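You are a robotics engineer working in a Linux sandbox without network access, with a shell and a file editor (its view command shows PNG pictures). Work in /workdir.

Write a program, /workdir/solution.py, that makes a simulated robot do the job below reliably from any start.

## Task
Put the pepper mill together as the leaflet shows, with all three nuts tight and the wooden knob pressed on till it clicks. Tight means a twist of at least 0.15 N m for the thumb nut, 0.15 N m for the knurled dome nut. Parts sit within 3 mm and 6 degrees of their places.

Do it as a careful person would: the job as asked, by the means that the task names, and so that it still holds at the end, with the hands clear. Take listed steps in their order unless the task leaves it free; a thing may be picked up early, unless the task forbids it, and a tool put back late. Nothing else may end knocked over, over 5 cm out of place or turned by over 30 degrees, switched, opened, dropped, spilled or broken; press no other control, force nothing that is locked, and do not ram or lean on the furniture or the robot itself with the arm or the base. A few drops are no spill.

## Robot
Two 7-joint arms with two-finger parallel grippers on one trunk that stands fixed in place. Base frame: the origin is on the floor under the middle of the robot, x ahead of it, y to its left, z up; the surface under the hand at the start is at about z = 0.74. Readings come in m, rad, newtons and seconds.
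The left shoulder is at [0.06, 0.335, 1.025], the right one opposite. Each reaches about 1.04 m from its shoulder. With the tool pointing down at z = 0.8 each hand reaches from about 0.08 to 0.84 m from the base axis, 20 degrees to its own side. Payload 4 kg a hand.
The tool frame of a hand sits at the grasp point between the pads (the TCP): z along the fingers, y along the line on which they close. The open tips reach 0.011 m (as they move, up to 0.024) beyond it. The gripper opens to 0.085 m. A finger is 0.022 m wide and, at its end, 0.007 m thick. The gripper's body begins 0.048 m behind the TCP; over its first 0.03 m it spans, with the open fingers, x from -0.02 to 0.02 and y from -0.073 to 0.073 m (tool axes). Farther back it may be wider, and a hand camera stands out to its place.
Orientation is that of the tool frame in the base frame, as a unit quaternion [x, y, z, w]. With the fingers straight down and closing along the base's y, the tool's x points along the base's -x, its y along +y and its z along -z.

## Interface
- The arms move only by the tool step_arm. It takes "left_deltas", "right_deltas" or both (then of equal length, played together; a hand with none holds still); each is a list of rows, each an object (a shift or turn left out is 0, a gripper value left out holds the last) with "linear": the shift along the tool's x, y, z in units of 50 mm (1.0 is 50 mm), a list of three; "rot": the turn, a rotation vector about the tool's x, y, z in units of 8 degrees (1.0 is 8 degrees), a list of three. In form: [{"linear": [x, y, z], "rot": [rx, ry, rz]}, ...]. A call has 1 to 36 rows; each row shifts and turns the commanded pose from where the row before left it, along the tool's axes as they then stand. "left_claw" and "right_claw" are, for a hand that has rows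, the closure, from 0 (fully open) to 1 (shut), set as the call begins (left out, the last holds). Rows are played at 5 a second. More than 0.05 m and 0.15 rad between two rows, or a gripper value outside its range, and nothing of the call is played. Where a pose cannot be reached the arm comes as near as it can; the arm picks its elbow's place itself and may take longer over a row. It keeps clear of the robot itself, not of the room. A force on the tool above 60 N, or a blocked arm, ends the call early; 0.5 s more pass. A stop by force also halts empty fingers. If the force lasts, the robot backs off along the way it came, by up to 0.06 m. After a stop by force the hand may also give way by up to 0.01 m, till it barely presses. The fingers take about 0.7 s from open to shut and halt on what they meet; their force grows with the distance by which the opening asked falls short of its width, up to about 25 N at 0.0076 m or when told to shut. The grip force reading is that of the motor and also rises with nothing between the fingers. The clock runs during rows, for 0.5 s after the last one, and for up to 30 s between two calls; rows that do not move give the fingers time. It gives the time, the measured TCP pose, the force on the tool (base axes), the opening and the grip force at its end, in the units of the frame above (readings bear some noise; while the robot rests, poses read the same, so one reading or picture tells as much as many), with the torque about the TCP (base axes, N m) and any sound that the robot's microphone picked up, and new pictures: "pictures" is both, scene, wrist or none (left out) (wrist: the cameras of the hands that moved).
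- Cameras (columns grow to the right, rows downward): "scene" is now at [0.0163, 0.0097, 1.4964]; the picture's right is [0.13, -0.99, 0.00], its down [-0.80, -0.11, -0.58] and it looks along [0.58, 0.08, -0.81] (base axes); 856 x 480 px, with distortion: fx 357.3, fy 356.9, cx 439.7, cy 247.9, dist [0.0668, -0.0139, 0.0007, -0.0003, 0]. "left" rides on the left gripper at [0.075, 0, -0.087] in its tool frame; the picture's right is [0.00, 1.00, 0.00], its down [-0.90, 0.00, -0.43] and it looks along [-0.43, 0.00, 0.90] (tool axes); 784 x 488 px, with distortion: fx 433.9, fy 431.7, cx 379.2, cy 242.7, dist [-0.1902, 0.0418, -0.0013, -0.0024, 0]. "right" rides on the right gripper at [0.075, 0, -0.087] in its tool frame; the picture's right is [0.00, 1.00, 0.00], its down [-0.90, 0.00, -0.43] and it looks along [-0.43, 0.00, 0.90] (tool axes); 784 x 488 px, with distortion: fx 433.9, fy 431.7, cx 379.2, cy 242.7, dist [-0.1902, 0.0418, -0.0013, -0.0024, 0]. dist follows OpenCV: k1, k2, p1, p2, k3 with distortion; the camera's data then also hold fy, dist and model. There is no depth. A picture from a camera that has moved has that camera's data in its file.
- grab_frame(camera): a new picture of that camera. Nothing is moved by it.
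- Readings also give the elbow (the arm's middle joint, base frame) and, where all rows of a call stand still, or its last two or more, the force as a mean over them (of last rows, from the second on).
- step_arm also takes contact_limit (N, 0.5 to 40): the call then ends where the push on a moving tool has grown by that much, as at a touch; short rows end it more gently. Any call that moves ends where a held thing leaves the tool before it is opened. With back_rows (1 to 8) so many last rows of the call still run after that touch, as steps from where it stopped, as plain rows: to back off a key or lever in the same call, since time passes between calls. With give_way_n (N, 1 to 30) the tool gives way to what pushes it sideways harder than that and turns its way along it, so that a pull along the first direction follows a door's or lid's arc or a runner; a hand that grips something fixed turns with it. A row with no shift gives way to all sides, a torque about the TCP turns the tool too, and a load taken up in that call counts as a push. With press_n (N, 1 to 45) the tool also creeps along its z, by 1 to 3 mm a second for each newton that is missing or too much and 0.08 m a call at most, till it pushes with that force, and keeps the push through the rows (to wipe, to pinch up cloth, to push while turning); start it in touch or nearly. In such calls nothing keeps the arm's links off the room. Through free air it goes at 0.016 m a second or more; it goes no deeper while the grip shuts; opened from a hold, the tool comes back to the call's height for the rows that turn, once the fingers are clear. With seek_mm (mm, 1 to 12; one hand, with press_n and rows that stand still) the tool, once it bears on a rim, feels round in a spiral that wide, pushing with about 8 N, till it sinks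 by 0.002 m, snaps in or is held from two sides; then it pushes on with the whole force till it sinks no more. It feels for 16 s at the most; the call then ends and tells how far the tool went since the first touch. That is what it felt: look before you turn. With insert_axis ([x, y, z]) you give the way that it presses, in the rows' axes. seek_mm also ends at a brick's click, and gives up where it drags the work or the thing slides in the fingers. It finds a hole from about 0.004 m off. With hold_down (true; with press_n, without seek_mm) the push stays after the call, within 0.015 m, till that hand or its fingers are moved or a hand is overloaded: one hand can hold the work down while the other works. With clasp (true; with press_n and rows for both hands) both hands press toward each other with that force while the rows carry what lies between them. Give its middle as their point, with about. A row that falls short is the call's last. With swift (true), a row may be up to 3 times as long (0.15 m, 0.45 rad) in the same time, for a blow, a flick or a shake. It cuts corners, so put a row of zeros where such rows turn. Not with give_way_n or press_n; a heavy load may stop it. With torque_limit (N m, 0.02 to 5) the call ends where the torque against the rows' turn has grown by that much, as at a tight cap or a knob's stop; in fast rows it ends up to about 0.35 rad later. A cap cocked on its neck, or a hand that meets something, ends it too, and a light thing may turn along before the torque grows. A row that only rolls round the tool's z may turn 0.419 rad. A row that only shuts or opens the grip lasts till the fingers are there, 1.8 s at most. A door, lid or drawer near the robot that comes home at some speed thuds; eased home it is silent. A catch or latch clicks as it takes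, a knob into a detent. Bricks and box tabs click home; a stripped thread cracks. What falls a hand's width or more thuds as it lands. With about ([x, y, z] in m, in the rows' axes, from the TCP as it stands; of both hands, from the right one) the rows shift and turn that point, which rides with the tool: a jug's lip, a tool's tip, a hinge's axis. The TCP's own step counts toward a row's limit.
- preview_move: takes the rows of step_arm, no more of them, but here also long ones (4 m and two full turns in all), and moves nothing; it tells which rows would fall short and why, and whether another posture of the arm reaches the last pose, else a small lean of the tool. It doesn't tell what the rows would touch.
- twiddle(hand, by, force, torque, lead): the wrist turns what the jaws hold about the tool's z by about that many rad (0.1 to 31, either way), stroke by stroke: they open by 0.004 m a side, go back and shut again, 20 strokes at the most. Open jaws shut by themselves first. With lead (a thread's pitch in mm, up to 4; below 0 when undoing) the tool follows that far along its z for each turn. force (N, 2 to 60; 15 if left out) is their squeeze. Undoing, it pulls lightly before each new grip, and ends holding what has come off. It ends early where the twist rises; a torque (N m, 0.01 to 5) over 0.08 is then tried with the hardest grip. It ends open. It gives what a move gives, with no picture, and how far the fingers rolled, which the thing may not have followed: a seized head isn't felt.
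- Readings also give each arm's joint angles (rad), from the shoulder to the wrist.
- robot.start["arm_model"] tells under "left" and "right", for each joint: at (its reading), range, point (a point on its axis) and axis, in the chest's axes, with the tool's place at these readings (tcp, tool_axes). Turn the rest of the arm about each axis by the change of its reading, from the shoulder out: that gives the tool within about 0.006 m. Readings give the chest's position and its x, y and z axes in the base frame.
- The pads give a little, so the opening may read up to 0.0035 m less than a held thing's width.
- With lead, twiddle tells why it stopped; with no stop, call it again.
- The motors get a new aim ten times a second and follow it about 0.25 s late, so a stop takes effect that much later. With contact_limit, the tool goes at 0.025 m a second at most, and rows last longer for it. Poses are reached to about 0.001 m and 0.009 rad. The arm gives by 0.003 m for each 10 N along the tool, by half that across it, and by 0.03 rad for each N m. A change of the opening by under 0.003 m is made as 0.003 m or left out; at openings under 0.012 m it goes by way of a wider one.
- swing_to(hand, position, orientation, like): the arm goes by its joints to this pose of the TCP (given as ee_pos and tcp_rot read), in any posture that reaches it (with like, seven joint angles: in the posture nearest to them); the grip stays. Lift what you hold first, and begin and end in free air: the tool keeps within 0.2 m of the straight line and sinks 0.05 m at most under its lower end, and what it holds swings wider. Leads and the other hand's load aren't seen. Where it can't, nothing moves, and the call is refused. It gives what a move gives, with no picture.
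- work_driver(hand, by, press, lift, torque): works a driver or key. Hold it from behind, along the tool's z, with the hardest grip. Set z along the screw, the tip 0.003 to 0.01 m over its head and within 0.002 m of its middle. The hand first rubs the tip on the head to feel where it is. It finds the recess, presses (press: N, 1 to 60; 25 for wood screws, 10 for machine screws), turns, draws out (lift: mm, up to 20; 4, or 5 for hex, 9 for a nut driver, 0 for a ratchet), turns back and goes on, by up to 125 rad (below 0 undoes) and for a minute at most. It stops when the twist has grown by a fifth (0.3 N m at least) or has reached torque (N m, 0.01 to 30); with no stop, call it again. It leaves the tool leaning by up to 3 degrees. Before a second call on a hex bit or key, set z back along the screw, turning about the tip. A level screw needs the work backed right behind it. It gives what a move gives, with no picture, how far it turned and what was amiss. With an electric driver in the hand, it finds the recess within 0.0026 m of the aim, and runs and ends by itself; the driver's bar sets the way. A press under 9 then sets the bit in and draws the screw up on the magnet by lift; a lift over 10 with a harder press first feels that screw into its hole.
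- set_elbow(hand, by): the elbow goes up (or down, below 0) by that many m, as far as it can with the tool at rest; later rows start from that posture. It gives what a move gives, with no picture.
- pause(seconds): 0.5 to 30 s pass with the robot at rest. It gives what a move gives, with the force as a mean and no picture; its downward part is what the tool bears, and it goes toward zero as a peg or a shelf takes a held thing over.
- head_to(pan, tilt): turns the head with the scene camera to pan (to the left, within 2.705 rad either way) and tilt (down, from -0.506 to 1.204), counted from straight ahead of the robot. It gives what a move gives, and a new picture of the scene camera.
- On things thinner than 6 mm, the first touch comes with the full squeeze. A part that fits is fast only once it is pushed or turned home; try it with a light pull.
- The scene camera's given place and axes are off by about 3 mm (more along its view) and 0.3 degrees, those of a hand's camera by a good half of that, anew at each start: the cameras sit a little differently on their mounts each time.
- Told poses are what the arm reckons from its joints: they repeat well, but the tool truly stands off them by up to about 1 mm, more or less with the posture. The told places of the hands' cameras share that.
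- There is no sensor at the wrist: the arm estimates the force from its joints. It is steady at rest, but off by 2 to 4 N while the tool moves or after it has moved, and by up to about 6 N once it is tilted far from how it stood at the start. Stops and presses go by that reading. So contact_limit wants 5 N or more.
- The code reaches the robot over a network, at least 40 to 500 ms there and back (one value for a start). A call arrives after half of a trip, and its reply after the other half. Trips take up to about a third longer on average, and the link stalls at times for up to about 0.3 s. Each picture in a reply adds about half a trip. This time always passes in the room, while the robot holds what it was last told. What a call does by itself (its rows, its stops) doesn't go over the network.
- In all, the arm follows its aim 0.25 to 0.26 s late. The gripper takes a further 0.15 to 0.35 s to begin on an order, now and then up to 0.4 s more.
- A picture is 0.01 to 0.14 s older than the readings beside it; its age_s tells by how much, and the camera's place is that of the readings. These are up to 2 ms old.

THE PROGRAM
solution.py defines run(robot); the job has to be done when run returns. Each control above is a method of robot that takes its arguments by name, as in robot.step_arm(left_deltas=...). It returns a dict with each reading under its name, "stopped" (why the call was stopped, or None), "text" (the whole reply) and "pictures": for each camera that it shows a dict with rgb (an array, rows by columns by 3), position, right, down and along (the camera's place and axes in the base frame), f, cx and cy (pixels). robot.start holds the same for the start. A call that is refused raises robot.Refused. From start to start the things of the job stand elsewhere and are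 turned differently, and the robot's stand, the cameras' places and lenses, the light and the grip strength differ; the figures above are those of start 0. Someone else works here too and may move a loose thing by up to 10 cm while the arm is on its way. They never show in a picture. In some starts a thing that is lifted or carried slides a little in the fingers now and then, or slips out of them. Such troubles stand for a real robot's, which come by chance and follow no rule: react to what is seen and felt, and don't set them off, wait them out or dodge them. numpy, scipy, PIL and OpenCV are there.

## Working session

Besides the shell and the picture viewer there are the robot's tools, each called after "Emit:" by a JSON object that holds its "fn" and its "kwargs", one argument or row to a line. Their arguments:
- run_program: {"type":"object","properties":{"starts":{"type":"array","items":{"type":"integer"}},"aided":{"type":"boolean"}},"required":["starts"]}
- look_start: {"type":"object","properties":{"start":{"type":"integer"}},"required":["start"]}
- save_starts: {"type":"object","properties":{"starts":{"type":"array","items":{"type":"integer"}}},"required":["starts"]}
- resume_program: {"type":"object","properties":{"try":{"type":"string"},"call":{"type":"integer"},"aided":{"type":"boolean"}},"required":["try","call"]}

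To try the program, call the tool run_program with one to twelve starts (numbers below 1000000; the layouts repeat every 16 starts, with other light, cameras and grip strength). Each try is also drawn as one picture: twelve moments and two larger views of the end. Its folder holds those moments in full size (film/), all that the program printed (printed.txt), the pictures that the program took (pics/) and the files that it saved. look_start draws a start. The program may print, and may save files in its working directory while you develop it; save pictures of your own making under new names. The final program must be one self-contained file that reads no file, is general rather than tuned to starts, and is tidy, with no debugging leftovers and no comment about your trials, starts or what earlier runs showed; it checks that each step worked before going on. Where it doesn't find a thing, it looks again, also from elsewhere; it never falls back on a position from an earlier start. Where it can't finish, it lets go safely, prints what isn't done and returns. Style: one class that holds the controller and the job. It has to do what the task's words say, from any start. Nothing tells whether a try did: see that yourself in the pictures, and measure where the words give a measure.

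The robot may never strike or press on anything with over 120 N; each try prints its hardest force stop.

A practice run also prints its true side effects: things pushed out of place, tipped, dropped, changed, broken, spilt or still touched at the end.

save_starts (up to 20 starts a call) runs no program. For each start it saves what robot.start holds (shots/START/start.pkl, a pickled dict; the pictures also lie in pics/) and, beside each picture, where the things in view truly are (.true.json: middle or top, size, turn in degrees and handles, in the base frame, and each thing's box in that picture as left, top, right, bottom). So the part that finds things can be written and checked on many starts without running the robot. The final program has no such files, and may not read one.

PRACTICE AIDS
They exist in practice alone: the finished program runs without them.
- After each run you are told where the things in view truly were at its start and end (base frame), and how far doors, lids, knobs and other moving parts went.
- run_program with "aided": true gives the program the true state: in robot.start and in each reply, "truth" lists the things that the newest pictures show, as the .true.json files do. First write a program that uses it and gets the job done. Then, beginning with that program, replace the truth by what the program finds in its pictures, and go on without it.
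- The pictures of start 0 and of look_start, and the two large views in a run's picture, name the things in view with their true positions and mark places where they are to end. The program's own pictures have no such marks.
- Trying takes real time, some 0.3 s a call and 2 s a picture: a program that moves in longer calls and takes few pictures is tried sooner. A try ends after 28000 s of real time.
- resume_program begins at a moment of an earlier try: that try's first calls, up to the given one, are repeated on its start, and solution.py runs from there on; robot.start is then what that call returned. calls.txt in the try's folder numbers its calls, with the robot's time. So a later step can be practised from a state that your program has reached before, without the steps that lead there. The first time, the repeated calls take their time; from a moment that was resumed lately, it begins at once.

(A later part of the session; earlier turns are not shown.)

```bash
cd /workdir; cat src/a_geometry.py src/b_parts.py
```

```text
"""Assembles the pepper mill with two arms, guided by the hand cameras and by touch.

Lengths are in mm and angles in degrees; a pose is a 4x4 matrix in the base frame.
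"""
from functools import lru_cache
from types import SimpleNamespace

import cv2
import numpy as np
from scipy.spatial.transform import Rotation

X, Y, Z = np.eye(3)


# ---------------------------------------------------------------- poses

def unit(v):
    v = np.asarray(v, float)
    return v / np.maximum(np.linalg.norm(v, axis=-1, keepdims=True), 1e-12)


def norm(v):
    return float(np.linalg.norm(v))


def pose(position=(0, 0, 0), rotation=None):
    T = np.eye(4)
    T[:3, 3] = position
    if rotation is not None:
        T[:3, :3] = rotation
    return T


def shift(x=0.0, y=0.0, z=0.0):
    return pose((x, y, z))


def turn(vector):
    """The pose that turns by a rotation vector."""
    return pose(rotation=cv2.Rodrigues(np.radians(np.asarray(vector, float)))[0])


def turn_vector(T):
    return np.degrees(Rotation.from_matrix(T[:3, :3]).as_rotvec())


def inverse(T):
    return pose(-T[:3, :3].T @ T[:3, 3], T[:3, :3].T)


def carry(T, points):
    return np.asarray(points, float) @ T[:3, :3].T + T[:3, 3]


def placed(T, position):
    return pose(position, T[:3, :3])


def moved(T, by):
    return placed(T, T[:3, 3] + by)


def angle(a, b):
    return float(np.degrees(np.arccos(np.clip(unit(a) @ unit(b), -1, 1))))


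def bearing(v):
    return float(np.degrees(np.arctan2(v[1], v[0])))


def heading(degrees):
    return np.array([np.cos(np.radians(degrees)), np.sin(np.radians(degrees)), 0.0])


def wrapped(degrees, period=360.0):
    return (degrees + period / 2) % period - period / 2


def swing(a, b):
    """The shortest turn that takes direction a to direction b."""
    axis = np.cross(a, b)
    return turn(unit(axis if norm(axis) > 1e-9 else X) * angle(a, b))


def pointing_down(yaw, pitch=0.0):
    """A tool whose camera faces the bearing yaw, its fingers raised that way by pitch."""
    return turn(Z * yaw) @ turn(-Y * pitch) @ np.diag([-1.0, 1.0, -1.0, 1.0])


# ---------------------------------------------------------------- shapes

def shape(edges=(), skin=(), bands=(), hulls=()):
    """Edge samples (place, direction, both faces' normals), skin samples (place, normal)
    and what blocks the sight: bands of revolution and convex hulls."""
    def stack(rows, *size):
        return np.concatenate([np.zeros((0, *size))] + [np.reshape(r, (-1, *size)) for r in rows])
    edges, skin = stack(edges, 4, 3), stack(skin, 2, 3)
    points = np.concatenate([edges[:, 0], skin[:, 0]])
    return SimpleNamespace(edges=edges, skin=skin, bands=stack(bands, 6), hulls=stack(hulls, 6, 4),
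                           middle=(points.min(0) + points.max(0)) / 2)


def joined(*shapes):
    return shape(*([getattr(s, key) for s in shapes] for key in ("edges", "skin", "bands", "hulls")))


def posed(s, T):
    """The shape in another frame; one with bands may only be shifted and turned about z."""
    R, p = T[:3, :3], T[:3, 3]
    edges, skin, hulls = s.edges @ R.T, s.skin @ R.T, s.hulls.copy()
    edges[:, 0] += p
    skin[:, 0] += p
    hulls[..., :3] = s.hulls[..., :3] @ R.T
    hulls[..., 3] += hulls[..., :3] @ p
    bands = s.bands + [0, 0, 0, p[2], 0, p[2]]
    bands[:, :2] = s.bands[:, :2] @ R[:2, :2].T + p[:2]
    return shape([edges], [skin], [bands], [hulls])


def bundle(*columns):
    return np.stack(np.broadcast_arrays(*columns), -2)


def steps(length, pitch):
    count = max(1, int(round(length / pitch)))
    return ((np.arange(count) + 0.5) / count)[:, None]


def spokes(count):
    a = 2 * np.pi * steps(count, 1)[:, 0]
    radial = np.stack([np.cos(a), np.sin(a), 0 * a], -1)
    return radial, np.cross(Z, radial)


def line(a, b, first, second, pitch=2.0):
    a, b = np.array(a, float), np.array(b, float)
    return bundle(a + steps(norm(b - a), pitch) * (b - a), unit(b - a), first, second)


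def lathe(section, pitch=1.5):
    """A body of revolution about z from its closed counter-clockwise (r, z) section."""
    ends = np.array(section, float)
    runs = np.roll(ends, -1, 0) - ends
    normals = unit(runs[:, ::-1] * [1, -1])
    edges, skin, bands = [], [], []
    for i, ((r, z), (dr, dz), (nr, nz)) in enumerate(zip(ends, runs, normals)):
        if r == 0 and dr == 0:
            continue
        bands.append([0, 0, r, z, r + dr, z + (dz or 0.02)])
        if r > 0:
            out, along = spokes(max(12, round(2 * np.pi * r / pitch)))
            before = normals[i - 1]
            edges.append(bundle(r * out + z * Z, along, nr * out + nz * Z, before[0] * out + before[1] * Z))
        out, along = spokes(36)
        for t in steps(np.hypot(dr, dz), pitch)[:, 0]:
            if dz:
                faces = [nr * unit(out + side * np.tan(np.pi / 36) * along) + nz * Z for side in (1, -1)]
                edges.append(bundle((r + t * dr) * out + (z + t * dz) * Z, unit(dr * out + dz * Z), *faces))
            ring, _ = spokes(max(4, round(2 * np.pi * (r + t * dr) / pitch)))
            skin.append(bundle((r + t * dr) * ring + (z + t * dz) * Z, nr * ring + nz * Z))
    return shape(edges, skin, bands)


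def rod(radius, z0, z1):
    return lathe([(0, z0), (radius, z0), (radius, z1), (0, z1)])


def tube(inner, outer, z0, z1):
    return lathe([(inner, z0), (outer, z0), (outer, z1), (inner, z1)])


def block(x0, x1, y0, y1, z0, z1, pitch=2.5):
    """A box that hides things and has a skin, but no edges."""
    low, high = np.array([x0, y0, z0], float), np.array([x1, y1, z1], float)
    skin = []
    for k in range(3):
        for level, sign in ((low[k], -1), (high[k], 1)):
            spans = [[level] if j == k else np.linspace(low[j], high[j], 2 + int((high[j] - low[j]) / pitch))
                     for j in range(3)]
            skin.append(bundle(np.stack(np.meshgrid(*spans), -1).reshape(-1, 3), sign * np.eye(3)[k]))
    planes = np.c_[np.r_[np.eye(3), -np.eye(3)], np.r_[high, -low]]
    return shape(skin=skin, hulls=[planes])


def frame(corners, z0, z1, pitch=2.0):
    """The edges of an upright prism with counter-clockwise corners."""
    corners = np.c_[np.array(corners, float), np.zeros(len(corners))]
    nexts = np.roll(corners, -1, 0)
    out = unit(np.cross(nexts - corners, Z))
    edges = []
    for i, (a, b) in enumerate(zip(corners, nexts)):
        edges += [line(a + z1 * Z, b + z1 * Z, Z, out[i], pitch), line(a + z0 * Z, b + z0 * Z, -Z, out[i], pitch),
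                  line(a + z0 * Z, a + z1 * Z, out[i - 1], out[i], pitch)]
    return shape(edges)


def rectangle(x0, x1, y0, y1):
    return [(x0, y0), (x1, y0), (x1, y1), (x0, y1)]


def box(x0, x1, y0, y1, z0, z1, pitch=2.0):
    return joined(block(x0, x1, y0, y1, z0, z1), frame(rectangle(x0, x1, y0, y1), z0, z1, pitch))


def mark(corners, normal, pitch=2.0):
    """A closed line on a face: the mouth of a hole or the border of a label."""
    corners = np.array(corners, float)
    return shape([line(a, b, normal, unit(normal + 2 * unit(np.cross(normal, b - a))), pitch)
                  for a, b in zip(corners, np.roll(corners, -1, 0))])


def mouths(corners, z0, z1, pitch=1.5):
    """Both ends of a hole through a plate."""
    return joined(*(mark([(x, y, z) for x, y in corners], normal, pitch) for z, normal in ((z0, -Z), (z1, Z))))


def circle(radius, x=0.0):
    count = max(12, round(4 * radius))
    return spokes(count)[0][:, :2] * radius / np.cos(np.pi / count) + (x, 0)


def blocked(s, points, eye):
    """For each point, whether the shape stands between it and the eye."""
    rays = eye - points
    hit = np.zeros(len(points), bool)
    with np.errstate(all="ignore"):
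        if len(s.bands):
            cx, cy, r0, z0, r1, z1 = s.bands.T
            slope = (r1 - r0) / (z1 - z0)
            px, py, pz = points[:, :1] - cx, points[:, 1:2] - cy, points[:, 2:]
            dx, dy, dz = rays[:, :1], rays[:, 1:2], rays[:, 2:]
            r, dr = r0 + slope * (pz - z0), slope * dz
            a, b, c = dx * dx + dy * dy - dr * dr, px * dx + py * dy - r * dr, px * px + py * py - r * r
            root = np.sqrt(b * b - a * c)
            for t in ((-b - root) / a, (-b + root) / a):
                z = pz + t * dz
                hit |= ((t > 0) & (t < 1) & ((z - z0) * (z - z1) <= 0)).any(1)
        if len(s.hulls):
            planes = s.hulls.reshape(-1, 4)
            rate = (rays @ planes[:, :3].T).reshape(-1, len(s.hulls), 6) + 1e-9
            t = (planes[:, 3] - points @ planes[:, :3].T).reshape(rate.shape) / rate
            enter, leave = np.where(rate < 0, t, 0).max(2), np.where(rate > 0, t, 1).min(2)
            hit |= (np.maximum(enter, 0) < np.minimum(leave, 1)).any(1)
    return hit


# ---------------------------------------------------------------- the gripper

def tip_reach(gap):
    """How far the finger tips stand beyond the TCP at this opening."""
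    return np.sqrt(57.15 ** 2 - (gap / 2 - 4.9) ** 2) - 32.0


def link(a, b, half_width, half_thickness):
    """A bar between two (y, z) points of the tool frame."""
    run = np.subtract(b, a)
    bar = block(-half_width, half_width, -half_thickness, norm(run) + half_thickness,
                -half_thickness, half_thickness, 5.0)
    return posed(bar, shift(0, *a) @ turn(X * bearing(run)))


@lru_cache(maxsize=None)
def gripper_at(gap):
    half, tip = gap / 2, tip_reach(gap)
    finger = joined(block(-11, 11, half, half + 7.6, tip - 38, tip),
                    block(-11, 11, half + 7.6, half + 14, tip - 38, tip - 5.5, 4.0),
                    block(-15, 15, half, half + 18, tip - 57, tip - 35, 5.0),
                    block(-14, 14, half + 18, half + 33, tip - 57, tip - 42, 5.0),
                    link((half + 8, tip - 61), (13, -82), 19.5, 7.5),
                    link((half + 26, tip - 50), (62, -68 - gap / 5), 13.5, 7.5))
    return joined(finger, posed(finger, turn(Z * 180)),
                  block(-15, 15, -42, 42, -100, -48, 6.0), block(-39, 39, -39, 39, -330, -100, 12.0),
                  block(-56, -30, -18, 18, -121, -81, 7.0), block(60, 98, -20, 20, -118, -92, 7.0),
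                  block(35, 86, -49, 49, -169, -142, 9.0), block(82, 98, -20, 20, -92, -90, 7.0))


def gripper(gap):
    return gripper_at(round(float(gap) * 2) / 2)


def pad_edges(gap):
    """The lines of the finger pads that the hand's own camera sees sharply."""
    half, tip = gap / 2, tip_reach(gap)
    runs = [((11, half + 1.6, tip - 35), (11, half + 1.6, tip - 2), 1.5),
            ((11, half + 6.7, tip - 33), (11, half + 6.7, tip - 2), 1.5),
            ((11, half + 2.5, tip), (11, half + 6, tip), 0.45),
            ((-10.7, half, tip - 35), (-10.7, half, tip - 4), 1.5),
            ((-8, half, tip), (8, half, tip), 1.2)]
    return shape([line(np.multiply(a, (1, side, 1)), np.multiply(b, (1, side, 1)), unit(X - Z), unit(Z - X), pitch)
                  for a, b, pitch in runs for side in (1, -1)])


# ---------------------------------------------------------------- the arms

HANDS = ("left", "right")
SIDE = {"left": 1, "right": -1}
UPPER_ARM, FOREARM, WRIST_TO_TCP = 421.0, 314.4, 309.5


def posture(hand, shoulder, T):
    """With the elbow up: the wrist's distance from the shoulder, its bend and its roll (0 to 360)."""
    tool_z = T[:3, 2]
    arm = T[:3, 3] - WRIST_TO_TCP * tool_z - shoulder
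    stretch, way = norm(arm), unit(arm)
    along = min(UPPER_ARM, (stretch ** 2 + UPPER_ARM ** 2 - FOREARM ** 2) / (2 * stretch))
    elbow = along * way + np.sqrt(UPPER_ARM ** 2 - along ** 2) * unit(Z - way[2] * way)
    forearm = unit(arm - elbow)
    roll = SIDE[hand] * np.degrees(np.arctan2(forearm @ T[:3, 1], -forearm @ T[:3, 0]))
    return stretch, angle(forearm, tool_z), -roll % 360


def lean_and_yaw(T):
    """A tool's orientation as a lean (rotation vector) from pointing down at some yaw."""
    lean = swing(-Z, T[:3, 2])
    return turn_vector(lean), bearing(-(inverse(lean) @ T)[:3, 0])


# ---------------------------------------------------------------- the mill's parts

TABLE, BOARD = 740.0, 748.0
DECK, SHOULDER, POST_TOP, POST_X = 74.6, 114.8, 134.6, 50.0
CRANK_ARM = 78.0


def case_shape():
    """Its x points to the right of someone who faces the drawer's opening."""
    body = [block(-60, -20.5, -60, 60, 6, DECK), block(20.5, 60, -60, 60, 6, DECK),
            block(-20.5, 20.5, -60, -20.5, 6, DECK), block(-20.5, 20.5, 20.5, 60, 6, DECK),
            frame(rectangle(-59.8, 59.8, -59.9, 59.9), 5.5, DECK, 3.0), box(-69.8, 69.8, -59.9, 70, 0, 5.5, 3.0)]
    marks = [mark([(x, y, DECK) for x, y in rectangle(-20.5, 20.5, -20.5, 20.5)], Z),
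             mark([(x, -60, z) for x, z in rectangle(-51.6, 51.6, 7.5, 43.6)], -Y, 3.0),
             mark([(x, -60, z) for x, z in rectangle(-25.7, 25.7, 46.5, 61.4)], -Y)]
    post = lathe([(0, DECK), (5.4, DECK), (5.4, SHOULDER), (3, SHOULDER), (3, POST_TOP - 1), (2, POST_TOP),
                  (0, POST_TOP)])
    return joined(*body, *marks, tube(5.6, 9, 56, 64), *(posed(post, shift(side * POST_X)) for side in (-1, 1)))


def drawer_shape():
    """Its origin is under the middle of its front face, and y points into the case."""
    walls = [block(-49, -45.4, 6, 106, 0, 31), block(45.4, 49, 6, 106, 0, 31), block(-49, 49, 102.3, 106, 0, 31),
             block(-49, 49, 6, 106, 0, 3), box(-50.5, 50.5, 0, 6.4, 0, 34, 3.0), block(-6, 6, -18, -9, 11, 23)]
    rims = [frame(rectangle(-49, 49, 6.4, 106), 0, 30.8, 3.0),
            mark([(x, y, 30.8) for x, y in rectangle(-45.4, 45.4, 5, 102.3)], Z, 3.0)]
    knob = posed(shape([rod(7.3, 9, 17.7).edges]), shift(z=17) @ turn(X * 90))
    return joined(*walls, *rims, knob)


def crank_shape():
    """Its origin is under the square hole."""
    side = [(-11, 7.5), (-9.8, 9.8), (-7, 11), (9, 11), (80, 7.4), (84, 5.4), (86, 2)]
    return joined(frame([(x, -y) for x, y in side] + side[::-1], 0, 7.8), block(-10, 30, -10, 10, 0, 7.8),
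                  block(30, 84, -7.2, 7.2, 0, 7.8), mouths(rectangle(-4, 4, -4, 4), 0, 7.8),
                  posed(rod(3, 7.8, 26), shift(CRANK_ARM)))


def dome_shape():
    lobes = [radius * heading(45 * k + offset)[:2] for k in range(8)
             for radius, offset in ((12.4, -3), (12.4, 3), (11.1, 22.5))]
    core = lathe([(3, 0), (10.9, 0), (10.9, 12), (3, 12)])
    cap = lathe([(0, 12), (10.3, 12), (9.2, 15.2), (6.8, 17.4), (3.6, 18.6), (0, 19)])
    return joined(frame(lobes, 0, 12, 1.8), shape(skin=[core.skin], bands=[core.bands]), cap)


SHAPES = {
    "case": case_shape(),
    "drawer": drawer_shape(),
    "burr": joined(box(-19.8, 19.8, -19.8, 19.8, 0, 30), mouths(circle(15.9), 0, 30)),
    "shaft": joined(rod(4.95, 0, 89.4), box(-3.5, 3.5, -3.5, 3.5, 89.4, 97.3, 1.5),
                    lathe([(0, 97.3), (3, 97.3), (3, 107.7), (2, 108.7), (0, 108.7)])),
    "cone": lathe([(5.4, 0), (13.4, 0), (13.4, 3), (8.8, 20), (8.8, 42), (5.4, 42)]),
    "hopper": lathe([(29.1, 0), (31.5, 0), (31.5, 12.5), (42.4, 40), (40.3, 40), (29.1, 12.5)], 2.5),
    "bridge": joined(box(-63, 63, -11.95, 11.95, 0, 7.8), mouths(circle(8.1), 0, 7.8),
                     *(mouths(circle(3.5, side * POST_X), 0, 7.8) for side in (-1, 1))),
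    "nut": lathe([(3.4, 0), (7.2, 0), (7.2, 4), (12.2, 4), (12.2, 13.7), (3.4, 13.7)]),
    "bush": lathe([(5.45, 0), (7.5, 0), (7.5, 8.2), (11.5, 8.2), (11.5, 16.6), (5.45, 16.6)]),
    "collar": tube(5.45, 17, 0, 7.6),
    "crank": crank_shape(),
    "dome": dome_shape(),
    "knob": lathe([(3, 0), (9.2, 0), (9.2, 18), (12.6, 19.6), (14.6, 22.5), (15.1, 26), (14.6, 29.3), (12.2, 32.2),
                   (7, 33.7), (0, 34), (0, 18), (3, 18)]),
}
HOLDER = tube(6.2, 14, 0, 30)
```

```bash
cd /workdir; cat src/c_vision.py src/k_control.py
```

```text
# ---------------------------------------------------------------- pictures

def make_view(picture, correction=np.eye(4)):
    """A picture with its camera's pose and its colour gradients."""
    axes = np.stack([picture["right"], picture["down"], picture["along"]], 1)
    told = pose(np.array(picture["position"]) * 1000, Rotation.from_matrix(axes).as_matrix())
    rgb = cv2.GaussianBlur(picture["rgb"].astype(np.float32), (0, 0), 0.9)
    slopes = [cv2.Sobel(rgb, cv2.CV_32F, dx, 1 - dx, scale=1 / 8) for dx in (1, 0)]
    level = cv2.GaussianBlur(rgb.mean(2), (0, 0), 3.0) + 25
    grain = float(np.median(np.linalg.norm(slopes[0][::4, ::4], axis=2)))
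    return SimpleNamespace(T=told @ correction, told=told, rgb=rgb, slopes=slopes, screens=[], responses={},
                           faint=np.maximum(0.035 * level, 2.2 * grain), size=np.array(rgb.shape[1::-1]),
                           focal=np.array([picture["f"], picture["fy"]]), dist=np.array(picture["dist"]),
                           centre=np.array([picture["cx"], picture["cy"]]))


def project(view, points, camera=None):
    T = view.T if camera is None else camera
    q = (points - T[:3, 3]) @ T[:3, :3]
    depth = np.maximum(q[..., 2], 1e-3)
    x, y = np.clip(q[..., 0] / depth, -2, 2), np.clip(q[..., 1] / depth, -2, 2)
    k1, k2, p1, p2, k3 = view.dist
    rr = x * x + y * y
    gain = 1 + rr * (k1 + rr * (k2 + rr * k3))
    return np.stack([x * gain + 2 * p1 * x * y + p2 * (rr + 2 * x * x),
                     y * gain + 2 * p2 * x * y + p1 * (rr + 2 * y * y)], -1) * view.focal + view.centre


def on_level(view, pixels, z):
    """Where the rays through these pixels meet the height z."""
    flat = (np.reshape(pixels, (-1, 1, 2)) - view.centre) / view.focal
    flat = cv2.undistortPointsIter(flat, np.eye(3), view.dist, None, None, (3, 30, 1e-7))[:, 0]
    rays = np.c_[flat, np.ones(len(flat))] @ view.T[:3, :3].T
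    return view.T[:3, 3] + rays * ((z - view.T[2, 3]) / np.minimum(rays[:, 2], -0.05))[:, None]


def sample(image, pixels):
    pixels = pixels.astype(np.float32)
    return cv2.remap(image, pixels[..., 0], pixels[..., 1], cv2.INTER_LINEAR, borderMode=cv2.BORDER_REPLICATE)


def in_sight(view, points, screens=()):
    """Which points lie in the picture with none of the (shape, pose) screens before them."""
    pixels = project(view, points)
    seen = ((pixels > 3) & (pixels < view.size - 4)).all(1) & ((points - view.T[:3, 3]) @ view.T[:3, 2] > 20)
    for s, T in [*view.screens, *screens]:
        back = inverse(T)
        if seen.any():
            seen[seen] = ~blocked(s, carry(back, points[seen]), carry(back, view.T[:3, 3]))
    return seen


def outline(view, s, T, screens=(), most=400):
    """The shape's edge samples that show in the view: their indices and weights."""
    eye = carry(inverse(T), view.T[:3, 3])
    sight = unit(eye - s.edges[:, 0])
    first, second = (sight * s.edges[:, 2]).sum(1), (sight * s.edges[:, 3]).sum(1)
    rim = first * second < 0
    crease = (first > 0) & (second > 0) & ((s.edges[:, 2] * s.edges[:, 3]).sum(1) < 0.7)
    length = np.linalg.norm(np.cross(sight, s.edges[:, 1]), axis=1)
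    index = np.flatnonzero((rim | crease) & (length > 0.25))
    index = index[np.linspace(0, len(index) - 1, min(len(index), 2 * most)).astype(int)]
    lifted = s.edges[index, 0] + 0.3 * unit(s.edges[index, 2] + s.edges[index, 3]) + 0.5 * sight[index]
    index = index[in_sight(view, carry(T, lifted), [(s, T), *screens])]
    index = index[np.linspace(0, len(index) - 1, min(len(index), most)).astype(int)]
    return index, np.where(rim[index], 1.0, 0.5) * length[index]


def in_picture(view, T, edges):
    """Pixels and normals of edge samples."""
    pixels = project(view, carry(T, edges[:, 0]))
    along = unit(project(view, carry(T, edges[:, 0] + 0.1 * edges[:, 1])) - pixels)
    return pixels, along[:, ::-1] * [1, -1]


def nearest_edges(view, pixels, normals, reach):
    """Along each normal: how far off the likeliest edge lies, and how clear it is (0 to 1)."""
    offsets = np.arange(-np.ceil(reach) - 1, np.ceil(reach) + 1.1, 0.5)
    track = pixels[:, None] + offsets[:, None] * normals[:, None]
    gx, gy = (sample(g, track) for g in view.slopes)
    nx, ny = normals[:, :1, None], normals[:, 1:, None]
    across, askew = np.linalg.norm(gx * nx + gy * ny, axis=2), np.linalg.norm(gy * nx - gx * ny, axis=2)
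    ratio = np.maximum(across - askew, 0) / sample(view.faint, track)
    clarity = (ratio ** 2 / (1 + ratio ** 2))[:, 2:-2]
    before, here, after = across[:, :-4], across[:, 2:-2], across[:, 4:]
    clarity *= (here >= across[:, 1:-3]) & (here > across[:, 3:-1])
    rows = np.arange(len(pixels))
    best = (clarity * np.exp(-(offsets[2:-2] / reach) ** 2)).argmax(1)
    a, b, c = before[rows, best], here[rows, best], after[rows, best]
    return offsets[2 + best] + np.clip(0.5 * (c - a) / np.maximum(2 * b - a - c, 1e-6), -0.5, 0.5), clarity[rows, best]


def support(views, s, T, screens=(), slack=1.2):
    """The share of the shape's edges that the views bear out."""
    found = total = 0.0
    for view in views:
        index, weights = outline(view, s, T, screens)
        if len(index):
            offsets, clarity = nearest_edges(view, *in_picture(view, T, s.edges[index]), 2.0)
            found += (weights * clarity * np.exp(-0.5 * (offsets / slack) ** 2)).sum()
            total += weights.sum()
    return found / max(total, 12.0)


def nudged(T, x, pivot=(0, 0, 0)):
    """The pose shifted by x[:3] and turned about the pivot by x[3:6], in its own axes."""
    return T @ pose(x[:3] + pivot) @ turn(x[3:6]) @ pose(np.negative(pivot))


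def adjust(views, layout, spread, reaches=(6, 4, 2.5, 1.5, 1.5), screens=()):
    """Finds the parameters x for which the shapes' edges best meet those in the views.

    layout(x) gives the (shape, pose) pairs and each view's camera pose; x is expected
    within spread of zero. Returns x and its remaining uncertainty.
    """
    spread = np.asarray(spread, float)
    x, information = np.zeros(len(spread)), np.eye(len(spread))
    for reach in reaches:
        things, cameras = layout(x)
        matches = []
        for v, view in enumerate(views):
            view = SimpleNamespace(**{**vars(view), "T": cameras[v]})
            for k, (s, T) in enumerate(things):
                index, weights = outline(view, s, T, [*screens, *things[:k], *things[k + 1:]])
                if len(index):
                    pixels, normals = in_picture(view, T, s.edges[index])
                    offsets, clarity = nearest_edges(view, pixels, normals, reach)
                    matches.append((v, k, index, normals, (pixels * normals).sum(1) + offsets, weights * clarity))
        if not matches:
            break

        def misses(values):
            now, lenses = layout(values)
            return np.concatenate([
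                (project(views[v], carry(now[k][1], now[k][0].edges[index, 0]), lenses[v]) * normals).sum(1) - aims
                for v, k, index, normals, aims, _ in matches])

        trust = np.concatenate([m[-1] for m in matches])
        start = misses(x)
        slopes = np.stack([(misses(x + 0.01 * e) - start) * 100 for e in np.eye(len(x))], 1) * spread
        step = np.zeros(len(x))
        for _ in range(4):
            weights = trust / (1 + ((start + slopes @ step) / (0.4 * reach)) ** 2) ** 2 / max(1.0, reach / 2) ** 2
            information = slopes.T @ (slopes * weights[:, None]) + np.eye(len(x))
            step = -np.linalg.solve(information, slopes.T @ (weights * start) + x / spread)
        x = x + step * spread
    return x, np.sqrt(np.diag(np.linalg.inv(information))) * spread


def refine(views, s, T, spread=(5, 5, 5, 10, 10, 10), reaches=(6, 4, 2.5, 1.5, 1.5), screens=()):
    cameras = [view.T for view in views]
    x, _ = adjust(views, lambda x: ([(s, nudged(T, x, s.middle))], cameras), spread, reaches, screens)
    return nudged(T, x, s.middle)


def edge_maps(view, slack):
    """For each of eight directions, how clear an edge lies within slack pixels."""
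    if slack not in view.responses:
        gx, gy = view.slopes
        xx, xy, yy = (np.einsum("ijk,ijk->ij", a, b) for a, b in ((gx, gx), (gx, gy), (gy, gy)))
        maps = []
        for a in np.arange(8) * np.pi / 8:
            c, s = np.float32(np.cos(a)), np.float32(np.sin(a))
            power = np.maximum(c * c * xx + 2 * c * s * xy + s * s * yy, 0)
            across, askew = np.sqrt(power), np.sqrt(np.maximum(xx + yy - power, 0))
            ratio = np.maximum(across - 1.5 * askew, 0) / view.faint
            crest = across / (cv2.dilate(across, np.ones((3, 3))) + 1e-3)
            clarity = (ratio ** 2 / (1 + ratio ** 2) * crest ** 2).astype(np.float32)
            if slack > 1:
                clarity = cv2.dilate(clarity, cv2.getStructuringElement(cv2.MORPH_ELLIPSE, (2 * slack - 1,) * 2))
            maps.append(cv2.GaussianBlur(clarity, (0, 0), 0.7 * slack))
        view.responses[slack] = np.pad(np.stack(maps), ((0, 0), (1, 1), (1, 1)))
    return view.responses[slack]


def grid(spans, pitch):
    axes = [np.arange(-int(span / pitch), int(span / pitch) + 1) * pitch for span in spans]
    return np.stack(np.meshgrid(*axes), -1).reshape(-1, len(spans))


def sweep(views, s, T, offsets, slack=2, screens=(), most=90):
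    """How well the shape's edges meet those in the views when it is moved by each of the offsets."""
    found, total = np.zeros(len(offsets)), 0.0
    middle = carry(T, s.middle)
    for view in views:
        index, weights = outline(view, s, T, screens, most)
        if len(index) < 6:
            continue
        maps = edge_maps(view, slack)
        pixels, normals = in_picture(view, T, s.edges[index])
        ways = np.round(np.arctan2(normals[:, 1], normals[:, 0]) * 8 / np.pi).astype(int) % 8
        slides = np.round(project(view, middle + offsets) - project(view, middle)).astype(int)
        _, first, where = np.unique(slides @ [1, 100000], return_index=True, return_inverse=True)
        u, v = (np.clip(np.round(pixels[:, k]).astype(int) + slides[first, k:k + 1] + 1, 0, view.size[k] + 1)
                for k in (0, 1))
        found += (maps[ways, v, u] @ weights)[where]
        total += weights.sum()
    return found / max(total, 12.0)


# ---------------------------------------------------------------- the controller and the job

class Trouble(Exception):
    """A step did not work out."""


class MillBuilder:
    """Drives both arms and puts the pepper mill together."""

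    def __init__(self, robot):
        self.robot = robot
        self.state = dict(robot.start)
        self.aim = {hand: self.tool(hand) for hand in HANDS}
        self.mount = {hand: np.eye(4) for hand in HANDS}
        chest = np.array(robot.start["chest position"]) * 1000
        self.shoulder = {hand: chest + np.array(robot.start["arm_model"][hand]["point"][1]) * 1000 for hand in HANDS}
        self.setup()

    # ------------------------------------------------------------ readings

    def note(self, reply):
        self.state.update(reply)
        return reply

    def tool(self, hand):
        return pose(np.array(self.state[hand + "_ee_pos"]) * 1000,
                    Rotation.from_quat(self.state[hand + "_tcp_rot"]).as_matrix())

    def gap(self, hand):
        return self.state[hand + "_finger_gap"] * 1000

    def force(self, hand):
        return np.array(self.state[hand + "_force"])

    def view_of(self, camera, picture):
        view = make_view(picture, self.mount.get(camera, np.eye(4)))
        view.tools = {hand: self.tool(hand) for hand in HANDS}
        view.gaps = {hand: self.gap(hand) for hand in HANDS}
        view.screens = [(gripper(view.gaps[hand]), view.tools[hand]) for hand in HANDS]
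        view.camera = camera
        return view

    def look(self, camera):
        return self.view_of(camera, self.note(self.robot.grab_frame(camera=camera))["pictures"][camera])

    # ------------------------------------------------------------ moving

    def strain(self, hand, T):
        """How awkward the pose is for the arm: 0 is easy, and from 1 on it is out of reach."""
        stretch, bend, roll = posture(hand, self.shoulder[hand], T)
        return max(0.0, (stretch - 670) / 52, (330 - stretch) / 60, (bend - 100) / 13, (35 - bend) / 20,
                   (abs(roll - 180) - 140) / 24)

    def path(self, hand, goals, pace=46.0, turn_pace=8.0):
        """Poses a row apart through the goals; the hand rolls the way its wrist allows."""
        T, poses = self.aim[hand], []
        roll = 180 - np.degrees(self.state[hand + "_joint angles"][6])
        for goal in goals:
            (lean0, yaw0), (lean1, yaw1) = lean_and_yaw(T), lean_and_yaw(goal)
            short, ways = wrapped(yaw1 - yaw0), []
            far = abs(short) > 12 or norm(goal[:2, 3] - T[:2, 3]) > 100 or norm(lean1 - lean0) > 20
            for spin in (short, short - np.copysign(360, short))[:1 + far]:
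                count = max(1, int(np.ceil(max(norm(goal[:3, 3] - T[:3, 3]) / pace,
                                               np.hypot(spin, norm(lean1 - lean0)) / turn_pace))))
                way = [placed(turn(lean0 + t * (lean1 - lean0)) @ pointing_down(yaw0 + t * spin),
                              T[:3, 3] + t * (goal[:3, 3] - T[:3, 3])) for t in np.arange(1, count + 1) / count]
                end = np.unwrap([roll] + [posture(hand, self.shoulder[hand], P)[2] for P in way], period=360)[-1]
                ways.append((abs(end - 180), end, way))
            _, roll, way = min(ways, key=lambda entry: entry[0])
            poses += way
            T = goal
        return poses

    def play(self, paths, openings=None, **options):
        """Runs the hands along their paths; returns the last reply."""
        length = max(map(len, paths.values()))
        for first in range(0, length, 36):
            orders = {}
            for hand, poses in paths.items():
                rows = []
                for i in range(first, min(length, first + 36)):
                    goal = poses[i] if i < len(poses) else self.aim[hand]
                    step = inverse(self.aim[hand]) @ goal
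                    rows.append({"linear": (step[:3, 3] / 50).tolist(), "rot": (turn_vector(step) / 8).tolist()})
                    self.aim[hand] = goal
                orders[hand + "_deltas"] = rows
                if openings and hand in openings:
                    orders[hand + "_claw"] = float(np.clip(1 - openings[hand] / 85, 0, 1))
            reply = self.note(self.robot.step_arm(**orders, **options))
            for hand in paths:
                miss = inverse(self.aim[hand]) @ self.tool(hand)
                if reply["stopped"] or "press_n" in options or norm(miss[:3, 3]) > 4 or norm(turn_vector(miss)) > 2:
                    self.aim[hand] = self.tool(hand)
            if reply["stopped"]:
                break
        return reply

    def go(self, hand, *goals, opening=None, pace=46.0, turn_pace=8.0, **options):
        openings = None if opening is None else {hand: opening}
        return self.play({hand: self.path(hand, goals, pace, turn_pace)}, openings, **options)

    def set_fingers(self, hand, opening):
        return self.play({hand: [self.aim[hand]]}, {hand: opening})

    def calibrate(self, hand, views):
        """Finds how the hand's camera truly sits, from the finger pads in its pictures."""
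        pads, tool = pad_edges(views[0].gaps[hand]), np.eye(4)
        told = inverse(views[0].tools[hand]) @ views[0].told
        own = [SimpleNamespace(**{**vars(view), "T": told, "screens": []}) for view in views]
        sideways = grid((5, 5, 0), 0.2) @ told[:3, :3].T
        trials = [(sum(sweep([view], pads, moved(tool, depth * told[:3, 2]), sideways, 1, most=200) for view in own),
                   depth) for depth in np.arange(-4, 4.1, 0.8)]
        scores, depth = max(trials, key=lambda trial: trial[0].max())
        tool = refine(own, pads, moved(tool, depth * told[:3, 2] + sideways[scores.argmax()]),
                      (2, 2, 2, 0.15, 0.15, 0.15), (2, 1.5, 1.5))
        self.mount[hand] = inverse(told) @ inverse(tool) @ told
        for view in views:
            view.T = view.told @ self.mount[hand]
        return support(own, pads, tool)
```

```bash
cd /workdir; cat dev/explore.py; cat dev/rec.py dev/build.sh
```

```text
NAMES={'pepper mill case':'case','mill drawer':'drawer','square outer burr':'burr','mill shaft':'shaft','cone burr':'cone','copper hopper':'hopper','mill bridge':'bridge','brass bush':'bush','steel collar':'collar','mill crank':'crank','thumb nut':'nut','knurled dome nut':'dome','wooden crank knob':'knob'}
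MID={'case':(0,5,67.5),'drawer':(0,44.5,17),'burr':(0,0,15),'shaft':(0,0,54.5),'cone':(0,0,21),'hopper':(0,0,20),'bridge':(0,0,4),'bush':(0,0,8.5),'collar':(0,0,4),'crank':(37.5,0,13),'nut':(0,0,7),'dome':(0,0,9.5),'knob':(0,0,17)}
def tpose(t):
    k=NAMES[t['name']]; return pose(np.array(t['centre'])*1000)@turn(Z*t['yaw'])@pose(-np.array(MID[k],float))
CAMERA=np.array([75.,0,-87]); SIGHT=unit([-0.43,0,0.903])
def eye_pose(target,distance,yaw,tilt):
    R=pointing_down(yaw,tilt-25.5); return placed(R,np.array(target)-R[:3,:3]@(CAMERA+distance*SIGHT))
np.set_printoptions(precision=1,suppress=True,linewidth=200)
# width, tips, lean
GR={'burr':(40,(0,0,17)),'shaft':(10,(0,0,62)),'cone':(18,(0,0,29)),'bridge':(24,(0,0,-3)),'nut':(24.5,(0,0,2)),'bush':(23,(0,0,9)),'collar':(34,(0,0,1.2)),'crank':(21,(12,0,1)),'dome':(25,(0,0,2)),'knob':(30,(0,0,14)),'hopper':(2,(0,-34.6,23)),'drawer':(6,(-21,3,16))}
SEAT={'drawer':shift(0,-60,8),'burr':shift(z=58),'shaft':shift(z=50),'cone':shift(z=64),'hopper':shift(z=74),'bridge':shift(z=115),'nut1':shift(50,0,123),'nut2':shift(-50,0,123),'bush':shift(z=115),'collar':shift(z=132),'crank':shift(z=140),'dome':shift(z=148),'knob':shift(78,0,148)}
OTHER={'left':'right','right':'left'}
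def kind(n): return n.rstrip('12')
def hold(k,h):
    w,tip=GR[k]; R=pointing_down(180*(h=='left'))
    if k=='hopper': R=turn(X*20.5)@R
    return placed(R,np.array(tip)-tip_reach(w)*R[:3,2])
class Dev(MillBuilder):
    KEEP=('mount','P','done','inhand')
    def setup(s): s.P={}; s.done=[]; s.inhand=None
    def say(s,*a): print('   #',*a,file=s.robot.log,flush=True)
    def ck(s,tag):
        _pickle.dump({k:getattr(s,k) for k in s.KEEP},open(f'ck_{tag}_{s.robot.n}.pkl','wb')); s.say('CHECKPOINT',tag,s.robot.n)
    def tr(s,tag=''):
        for t in s.state.get('truth') or []:
            if t['name'] in NAMES and norm(np.array(t['centre'][:2])*1000-s.P['case'][:2,3])<130: s.say('truth',tag,NAMES[t['name']],carry(inverse(s.P['case']),np.array(t['centre'])*1000),t['yaw'],t['tilt'],t['foot_top_z'])
    def best(s,h,cands,key=lambda c:c):
        r0=180-np.degrees(s.state[h+'_joint angles'][6])
        return min(cands,key=lambda c:(s.strain(h,key(c))>1)*100+s.strain(h,key(c))+abs(posture(h,s.shoulder[h],key(c))[2]-r0)/200)
    def route(s,h,T,z=985):
        a=s.aim[h]; return s.path(h,[placed(a,(*a[:2,3],max(a[2,3],z))),placed(T,(*T[:2,3],max(T[2,3],z))),T])
    def rest(s,h): return moved(s.watch(h,150)@shift(z=-70),Z*50)
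    def watch(s,h,z,x=0):
        C=s.P['case']; return eye_pose(carry(C,(x,0,z)),250,bearing(C[:3,0])+(15 if h=='left' else 165),62)
    def settle(s,h,T,n=3):
        for i in range(n):
            e=T@inverse(s.tool(h)); d=T[:3,3]-s.tool(h)[:3,3]
            s.say('settle',d,turn_vector(e))
            if norm(d[:2])<0.3: break
            s.go(h,moved(placed(e@s.aim[h],s.aim[h][:3,3]),d))
    def survey(s):
        for t in s.robot.start['truth']:
            k=NAMES.get(t['name'])
            if k: s.P[k if k!='nut' else 'nut2' if 'nut1' in s.P else 'nut1']=tpose(t)
        vs={h:[s.view_of(h,s.robot.start['pictures'][h])] for h in HANDS}
        for x,y,yaw,tilt in((460,260,22,10),(720,290,22,22),(620,190,-75,25)):
            s.play({h:s.path(h,[eye_pose((x,y*SIDE[h]+40,740),370,yaw*SIDE[h],tilt)]) for h in HANDS})
            for h in HANDS: vs[h].append(s.look(h))
        s.look('scene')
        for h in HANDS: s.say(h,s.calibrate(h,vs[h]),s.mount[h][:3,3])
        s.P['case']=refine([vs[h][-1] for h in HANDS],SHAPES['case'],s.P['case'],(4,4,1,.1,.1,2))
    def pick(s,h,n):
        k=kind(n); S=SHAPES[k]; w=GR[k][0]; T=s.P[n]; G=hold(k,h); o=OTHER[h]
        syms={'drawer':[0],'crank':[0],'bridge':[0,180],'burr':[0,90,180,270],'shaft':[0,90,180,270]}.get(k,range(0,360,15))
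        T=s.best(h,[T@turn(Z*a) for a in syms],lambda T:T@G)
        g=T@G; mid=carry(T,S.middle); yaw=lean_and_yaw(g)[1]
        top=eye_pose(mid,200 if k not in('drawer','shaft') else 240,yaw,0)
        s.play({h:s.route(h,top),o:s.route(o,s.rest(o))},{h:85}); vs=[s.look(h)]
        s.go(h,moved(g,Z*70)); vs.append(s.look(h))
        if k=='shaft': vs=vs[1:]
        scr=[(HOLDER,T)] if k=='shaft' else []
        T1=refine(vs,S,T,(3,3,1,.3,.3,3 if len(syms)<5 and k!='shaft' else .01),screens=scr); s.say('fit',n,T1[:3,3]-T[:3,3],support(vs,S,T1,scr))
        T=T1; g=T@G
        s.go(h,moved(g,Z*20-g[:3,2]*8),opening=w+16); s.settle(h,moved(g,Z*20-g[:3,2]*8),1)
        s.go(h,moved(s.aim[h],-Z*20+g[:3,2]*8),contact_limit=8,pace=5)
        v=s.look(h); t=[t for t in s.state['truth'] if NAMES.get(t['name'])==k]
        if t and norm(tpose(t[0])[:3,3]-T[:3,3])>8: s.say('MOVED'); s.P[n]=tpose(t[0]); return s.pick(h,n)
        s.set_fingers(h,0); s.inhand=inverse(s.tool(h))@T; s.say('gripped',s.gap(h),s.inhand[:3,3],inverse(G)[:3,3])
        s.inhand[:3,3]-=Y*carry(s.inhand,GR[k][1])[1]
        s.go(h,moved(s.aim[h],Z*45),pace=15)
    def gauge(s,h,n):
        S=SHAPES[kind(n)]; vs=[s.look(h),s.look(OTHER[h])]; C=s.P['case']; tool=s.tool(h)
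        rel={m:inverse(C)@s.P[m] for m in s.done if m in('shaft','hopper','bridge','nut1','nut2','collar','crank','burr')}
        mid=carry(C,(0,0,100))
        def layout(x):
            M=nudged(C,x[:6]); th=[(SHAPES['case'],M),(S,tool@nudged(s.inhand,x[6:12],S.middle))]
            for m,T in rel.items(): th.append((SHAPES[kind(m)],M@(nudged(T,np.r_[0,0,x[18:22]]) if m=='shaft' else T)))
            return th,[vs[0].T,nudged(pose(),x[12:18],mid)@vs[1].T]
        rnd=kind(n) not in('drawer','crank','bridge','burr')
        x,e=adjust(vs,layout,[3,3,1,.2,.2,2, 2,2,2,3,3,.01 if rnd else 2, 2,2,2,.3,.3,.3, 1,1,1,.1],(8,6,4,2.5,1.5,1.5))
        th,cams=layout(x); s.say('gauge',x[:6],x[6:12],x[12:18],x[18:])
        s.P['case']=th[0][1]; s.inhand=inverse(tool)@th[1][1]
        for (m,_),(_,T) in zip(rel.items(),th[2:]): s.P[m]=T
        _pickle.dump({'th':[(k,T) for k,(_,T) in zip(['case',kind(n)]+[kind(m) for m in rel],th)],'cams':cams},open(f'g{s.robot.n:03d}.pkl','wb'))
    def goal(s,n,dz,xy=(0,0)):
        T=s.P['case']@shift(*xy,dz)@SEAT[n]
        return T@inverse(s.inhand)
    def height(s,h,n): return (inverse(s.P['case'])@s.tool(h)@s.inhand)[:3,3]
    def hover(s,h,n,top):
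        o=OTHER[h]; dz=top+14-SEAT[n][2,3]
        s.play({h:s.route(h,s.goal(n,dz),1000),o:s.route(o,s.watch(o,top,SEAT[n][0,3]),1000)},{o:85})
        s.gauge(h,n)
        xy=(0,0)
        if 'shaft' in s.done and n in('cone','bush','collar','crank','dome'): xy=carry(inverse(s.P['case'])@s.P['shaft'],(0,0,100))[:2]; s.say('shaft tip',xy)
        s.go(h,s.goal(n,dz-11,xy),pace=6); s.settle(h,s.goal(n,dz-11,xy))
    def down(s,h,n,z,pace=2,limit=6):
        r=s.go(h,moved(s.aim[h],Z*(z-s.height(h,n)[2])),pace=pace,contact_limit=limit); s.say('down',n,z,'->',s.height(h,n),s.force(h),r['stopped']); return r['stopped']
    def release(s,h,n):
        s.look(OTHER[h]); s.set_fingers(h,GR[kind(n)][0]+12); s.go(h,s.aim[h]@shift(z=-25),moved(s.aim[h]@shift(z=-25),Z*50),pace=15)
        s.P[n]=s.P['case']@SEAT[n]; s.done.append(n); s.look(h); s.look(OTHER[h]); s.tr(n)
    def drawer(s):
        h='left'; s.pick(h,'drawer'); T=lambda y,z=2:s.goal('drawer',z,(0,y))
        s.play({h:s.route(h,T(-125),930),'right':s.route('right',s.watch('right',30)@shift(z=-30))})
        s.gauge(h,'drawer'); s.go(h,T(-112)); s.settle(h,T(-112))
        s.go(h,moved(s.aim[h],s.P['case'][:3,1]*70),pace=5,contact_limit=7); s.say(s.height(h,'drawer')); s.look('right')
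        s.set_fingers(h,18); s.go(h,moved(s.aim[h],Z*45))
        C=s.P['case']; P=lambda y,z:C@placed(pointing_down(-90),(0,y,z))
        s.go(h,P(-150,90),P(-150,35),opening=0)
        s.go(h,P(-60-18-11+1,35),pace=5,contact_limit=8); s.say(carry(inverse(C),s.tool(h)[:3,3]),s.force(h))
        s.look('right'); s.tr('flush')
        for y in (-85,-82,-79): s.go(h,P(y,35),pace=3); s.say(carry(inverse(C),s.tool(h)[:3,3]),s.force(h)); s.look('right'); s.tr(y)
        s.go(h,P(-110,40),P(-120,150)); s.P['drawer']=C@SEAT['drawer']; s.done.append('drawer'); s.look(h); s.look('right'); s.tr('drawer')
    def simple(s,h,n,top,ends):
        s.pick(h,n); s.ck('held'+n); s.hover(h,n,top); s.ck('over'+n)
        for z,pace in ends:
            if s.down(h,n,z,pace): break
        s.release(h,n)
    def tw(s,h,**k):
        r=s.note(s.robot.twiddle(hand=h,**k)); s.aim[h]=s.tool(h); s.say('tw',carry(inverse(s.P['case']),s.tool(h)[:3,3]),lean_and_yaw(s.tool(h))); return r
    def nut(s,n):
        h='right'; o=OTHER[h]
        s.pick(h,n); s.ck('held'+n); s.hover(h,n,135); s.ck('over'+n)
        s.down(h,n,118,1.0); s.look(o); s.ck('on'+n)
        s.go(o,s.aim[o]@shift(z=-40))
        s.tw(h,by=6.3,force=15,lead=1.0); s.look(o); s.tr()
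        if n=='nut1': s.tw(h,by=18,force=15); s.look(o); s.tr()
        else:
            for i in range(4):
                roll=180-np.degrees(s.state[h+'_joint angles'][6]); a=s.aim[h]; back=roll-25
                k=int(np.ceil(abs(back)/23.5)); s.play({h:[a]*3+[a@turn(-Z*back*(j+1)/k) for j in range(k)]},{h:33})
                a=s.aim[h]; s.play({h:[a]*5+[a@turn(Z*23.5*(j+1))@shift(z=23.5*(j+1)/360) for j in range(13)]},{h:19},torque_limit=0.15)
            s.look(o); s.tr()
        for i in range(3):
            r=s.tw(h,by=31,force=15,torque=0.25,lead=1.0); s.look(o); s.tr()
            if r['stopped']: break
        s.ck('tw'+n); s.release(h,n)
    def dome(s,holdit):
        h='right'; o=OTHER[h]; n='dome'
        s.pick(h,n); s.ck('held'+n); s.hover(h,n,160); s.ck('over'+n)
        s.down(h,n,143,1.0); s.look(o); s.ck('on'+n); C=s.P['case']
        if holdit:
            z=s.height(h,n)[2]; s.release(h,n)
            R=C@pointing_down(180,60); grip=placed(R,carry(C,(78,0,157))-R[:3,2]*17)
            s.play({h:s.route(h,grip@shift(z=-50),1000)}); s.look(h); s.go(h,grip,opening=25,pace=8); s.set_fingers(h,0); s.look(h)
            h,o=o,h; g=C@shift(z=z)@hold('dome',h)
            s.play({h:s.route(h,moved(g,Z*30),1000)},{h:37}); s.go(h,g,pace=5,contact_limit=8); s.settle(h,g,1)
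        else: s.go(o,s.aim[o]@shift(z=-40))
        s.tw(h,by=3,force=15,lead=1.0); s.look(o); s.tr()
        for i in range(4 if holdit else 2):
            r=s.tw(h,by=31 if holdit else 6,force=15,torque=0.25,lead=1.0); s.look(o); s.tr()
            if r['stopped']: break
        s.release(h,n)
        if holdit: s.set_fingers(o,30); s.go(o,s.aim[o]@shift(z=-50)); s.go(h,s.rest(h))
    def knob(s):
        h='right'; o=OTHER[h]; n='knob'
        s.pick(h,n); s.hover(h,n,166); s.ck('over'+n)
        s.down(h,n,143,1.0); s.look(o); s.tr()
        for f in (10,20,30):
            r=s.play({h:[s.aim[h]]*6},press_n=f); s.say(f,s.height(h,n),s.force(h),[k for k in r if k not in s.robot.start]); s.look(o); s.tr()
        s.release(h,n)
    def main(s):
        if not s.P: s.survey()
        y=bearing(s.P['case'][:3,0]); A=abs(y+85)<1.5 and abs(s.P['case'][0,3]-571)<5; B=y>-60
        if not(A or B): return
        for n,f in [('drawer',s.drawer),('shaft',lambda:s.simple('left','shaft',84,[(66,4),(40,1.5)])),
                    ('bridge',lambda:s.simple('right','bridge',160,[(138,5),(110,1.5)])),
                    ('bush',lambda:s.simple('right','bush',160,[(135,2),(125,4),(110,1.5)])),
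                    ('collar',lambda:s.simple('right','collar',160,[(126,1.5)])),
                    ('crank',lambda:s.simple('right','crank',160,[(135,1.2)])),
                    ('dome',lambda:s.dome(B)),('knob',s.knob)]:
            if n not in s.done and (A or n!='drawer'): s.ck(n); f()
        s.ck('end')
def run(robot):
    r=_Recorder(robot); d=Dev(r)
    if _CK: vars(d).update(_CK)
    d.main(); print('wall',_time.time()-r.t0)


import pickle as _pickle, time as _time, sys as _sys
class _Recorder:
    def __init__(s, robot):
        s._r = robot; s.start = robot.start; s.Refused = robot.Refused; s.n = 0; s.st = dict(robot.start); s.t0 = _time.time()
        s.log = open('log.txt', 'w'); s._save(robot.start, 'start')
    def _save(s, o, who):
        for c, p in (o.get('pictures') or {}).items():
            q = {k: v for k, v in p.items() if k != 'rgb'}; q['png'] = cv2.imencode('.png', p['rgb'], [16, 3])[1]
            _pickle.dump({'pic': q, 'truth': o.get('truth'), 'who': who, 'st': {k: v for k, v in s.st.items() if k not in ('pictures', 'text', 'truth')}}, open(f'v{s.n:03d}{c[0]}.pkl', 'wb'))
    def __getattr__(s, name):
        def call(**k):
            f = _sys._getframe(1); who = []
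            while f and len(who) < 7 and f.f_code.co_name != 'run': who.append(f.f_code.co_name); f = f.f_back
            who = '<'.join(w for w in who if w not in ('play', 'go', 'look', '<lambda>', '<listcomp>', '<genexpr>'))
            s.n += 1
            try: o = getattr(s._r, name)(**k)
            except Exception as e:
                print(s.n, name, who, 'REFUSED', e, file=s.log, flush=True); raise
            s.st.update(o); s._save(o, who)
            args = {a: (len(b) if a.endswith('deltas') else round(b, 3) if isinstance(b, float) else b) for a, b in k.items()}
            hs = [h for h in ('left', 'right') if h + '_deltas' in k or k.get('hand') == h]
            known = ('ee_pos', 'tcp_rot', 'force', 'moment', 'finger_gap', 'joint angles', 'elbow', 'chest position', 'chest axes', 'head pan, tilt', 'time')
            extra = [l for l in o.get('text', '').split('\n') if not l.split(':')[0].endswith(known) and 'allow a turn' not in l] if name != 'grab_frame' else []
            print(s.n, f"t={s.st['time']} w={_time.time() - s.t0:.0f}", name, who, args, *[f"{h[0]}:{np.round(np.array(s.st[h + '_ee_pos']) * 1000, 1).tolist()} F{s.st[h + '_force']} g{s.st[h + '_finger_gap'] * 1000:.1f}/{s.st[h + '_gripper_force']} q67={s.st[h + '_joint angles'][5:]}" for h in hs], 'STOP ' + str(o['stopped']) if o.get('stopped') else '', *extra, file=s.log, flush=True)
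            return o
        return call
#!/bin/bash
# usage: build.sh tail.py [checkpoint.pkl] -> dev solution with recorder
cd /workdir; cat src/[a-y]_*.py dev/rec.py > solution.py
if [ -n "$2" ]; then echo "_CK=_pickle.loads(__import__('base64').b64decode('$(base64 -w0 $2)'))" >> solution.py; else echo "_CK=None" >> solution.py; fi
cat dev/$1 >> solution.py; python3 -c "import ast;ast.parse(open('solution.py').read())"; date
```

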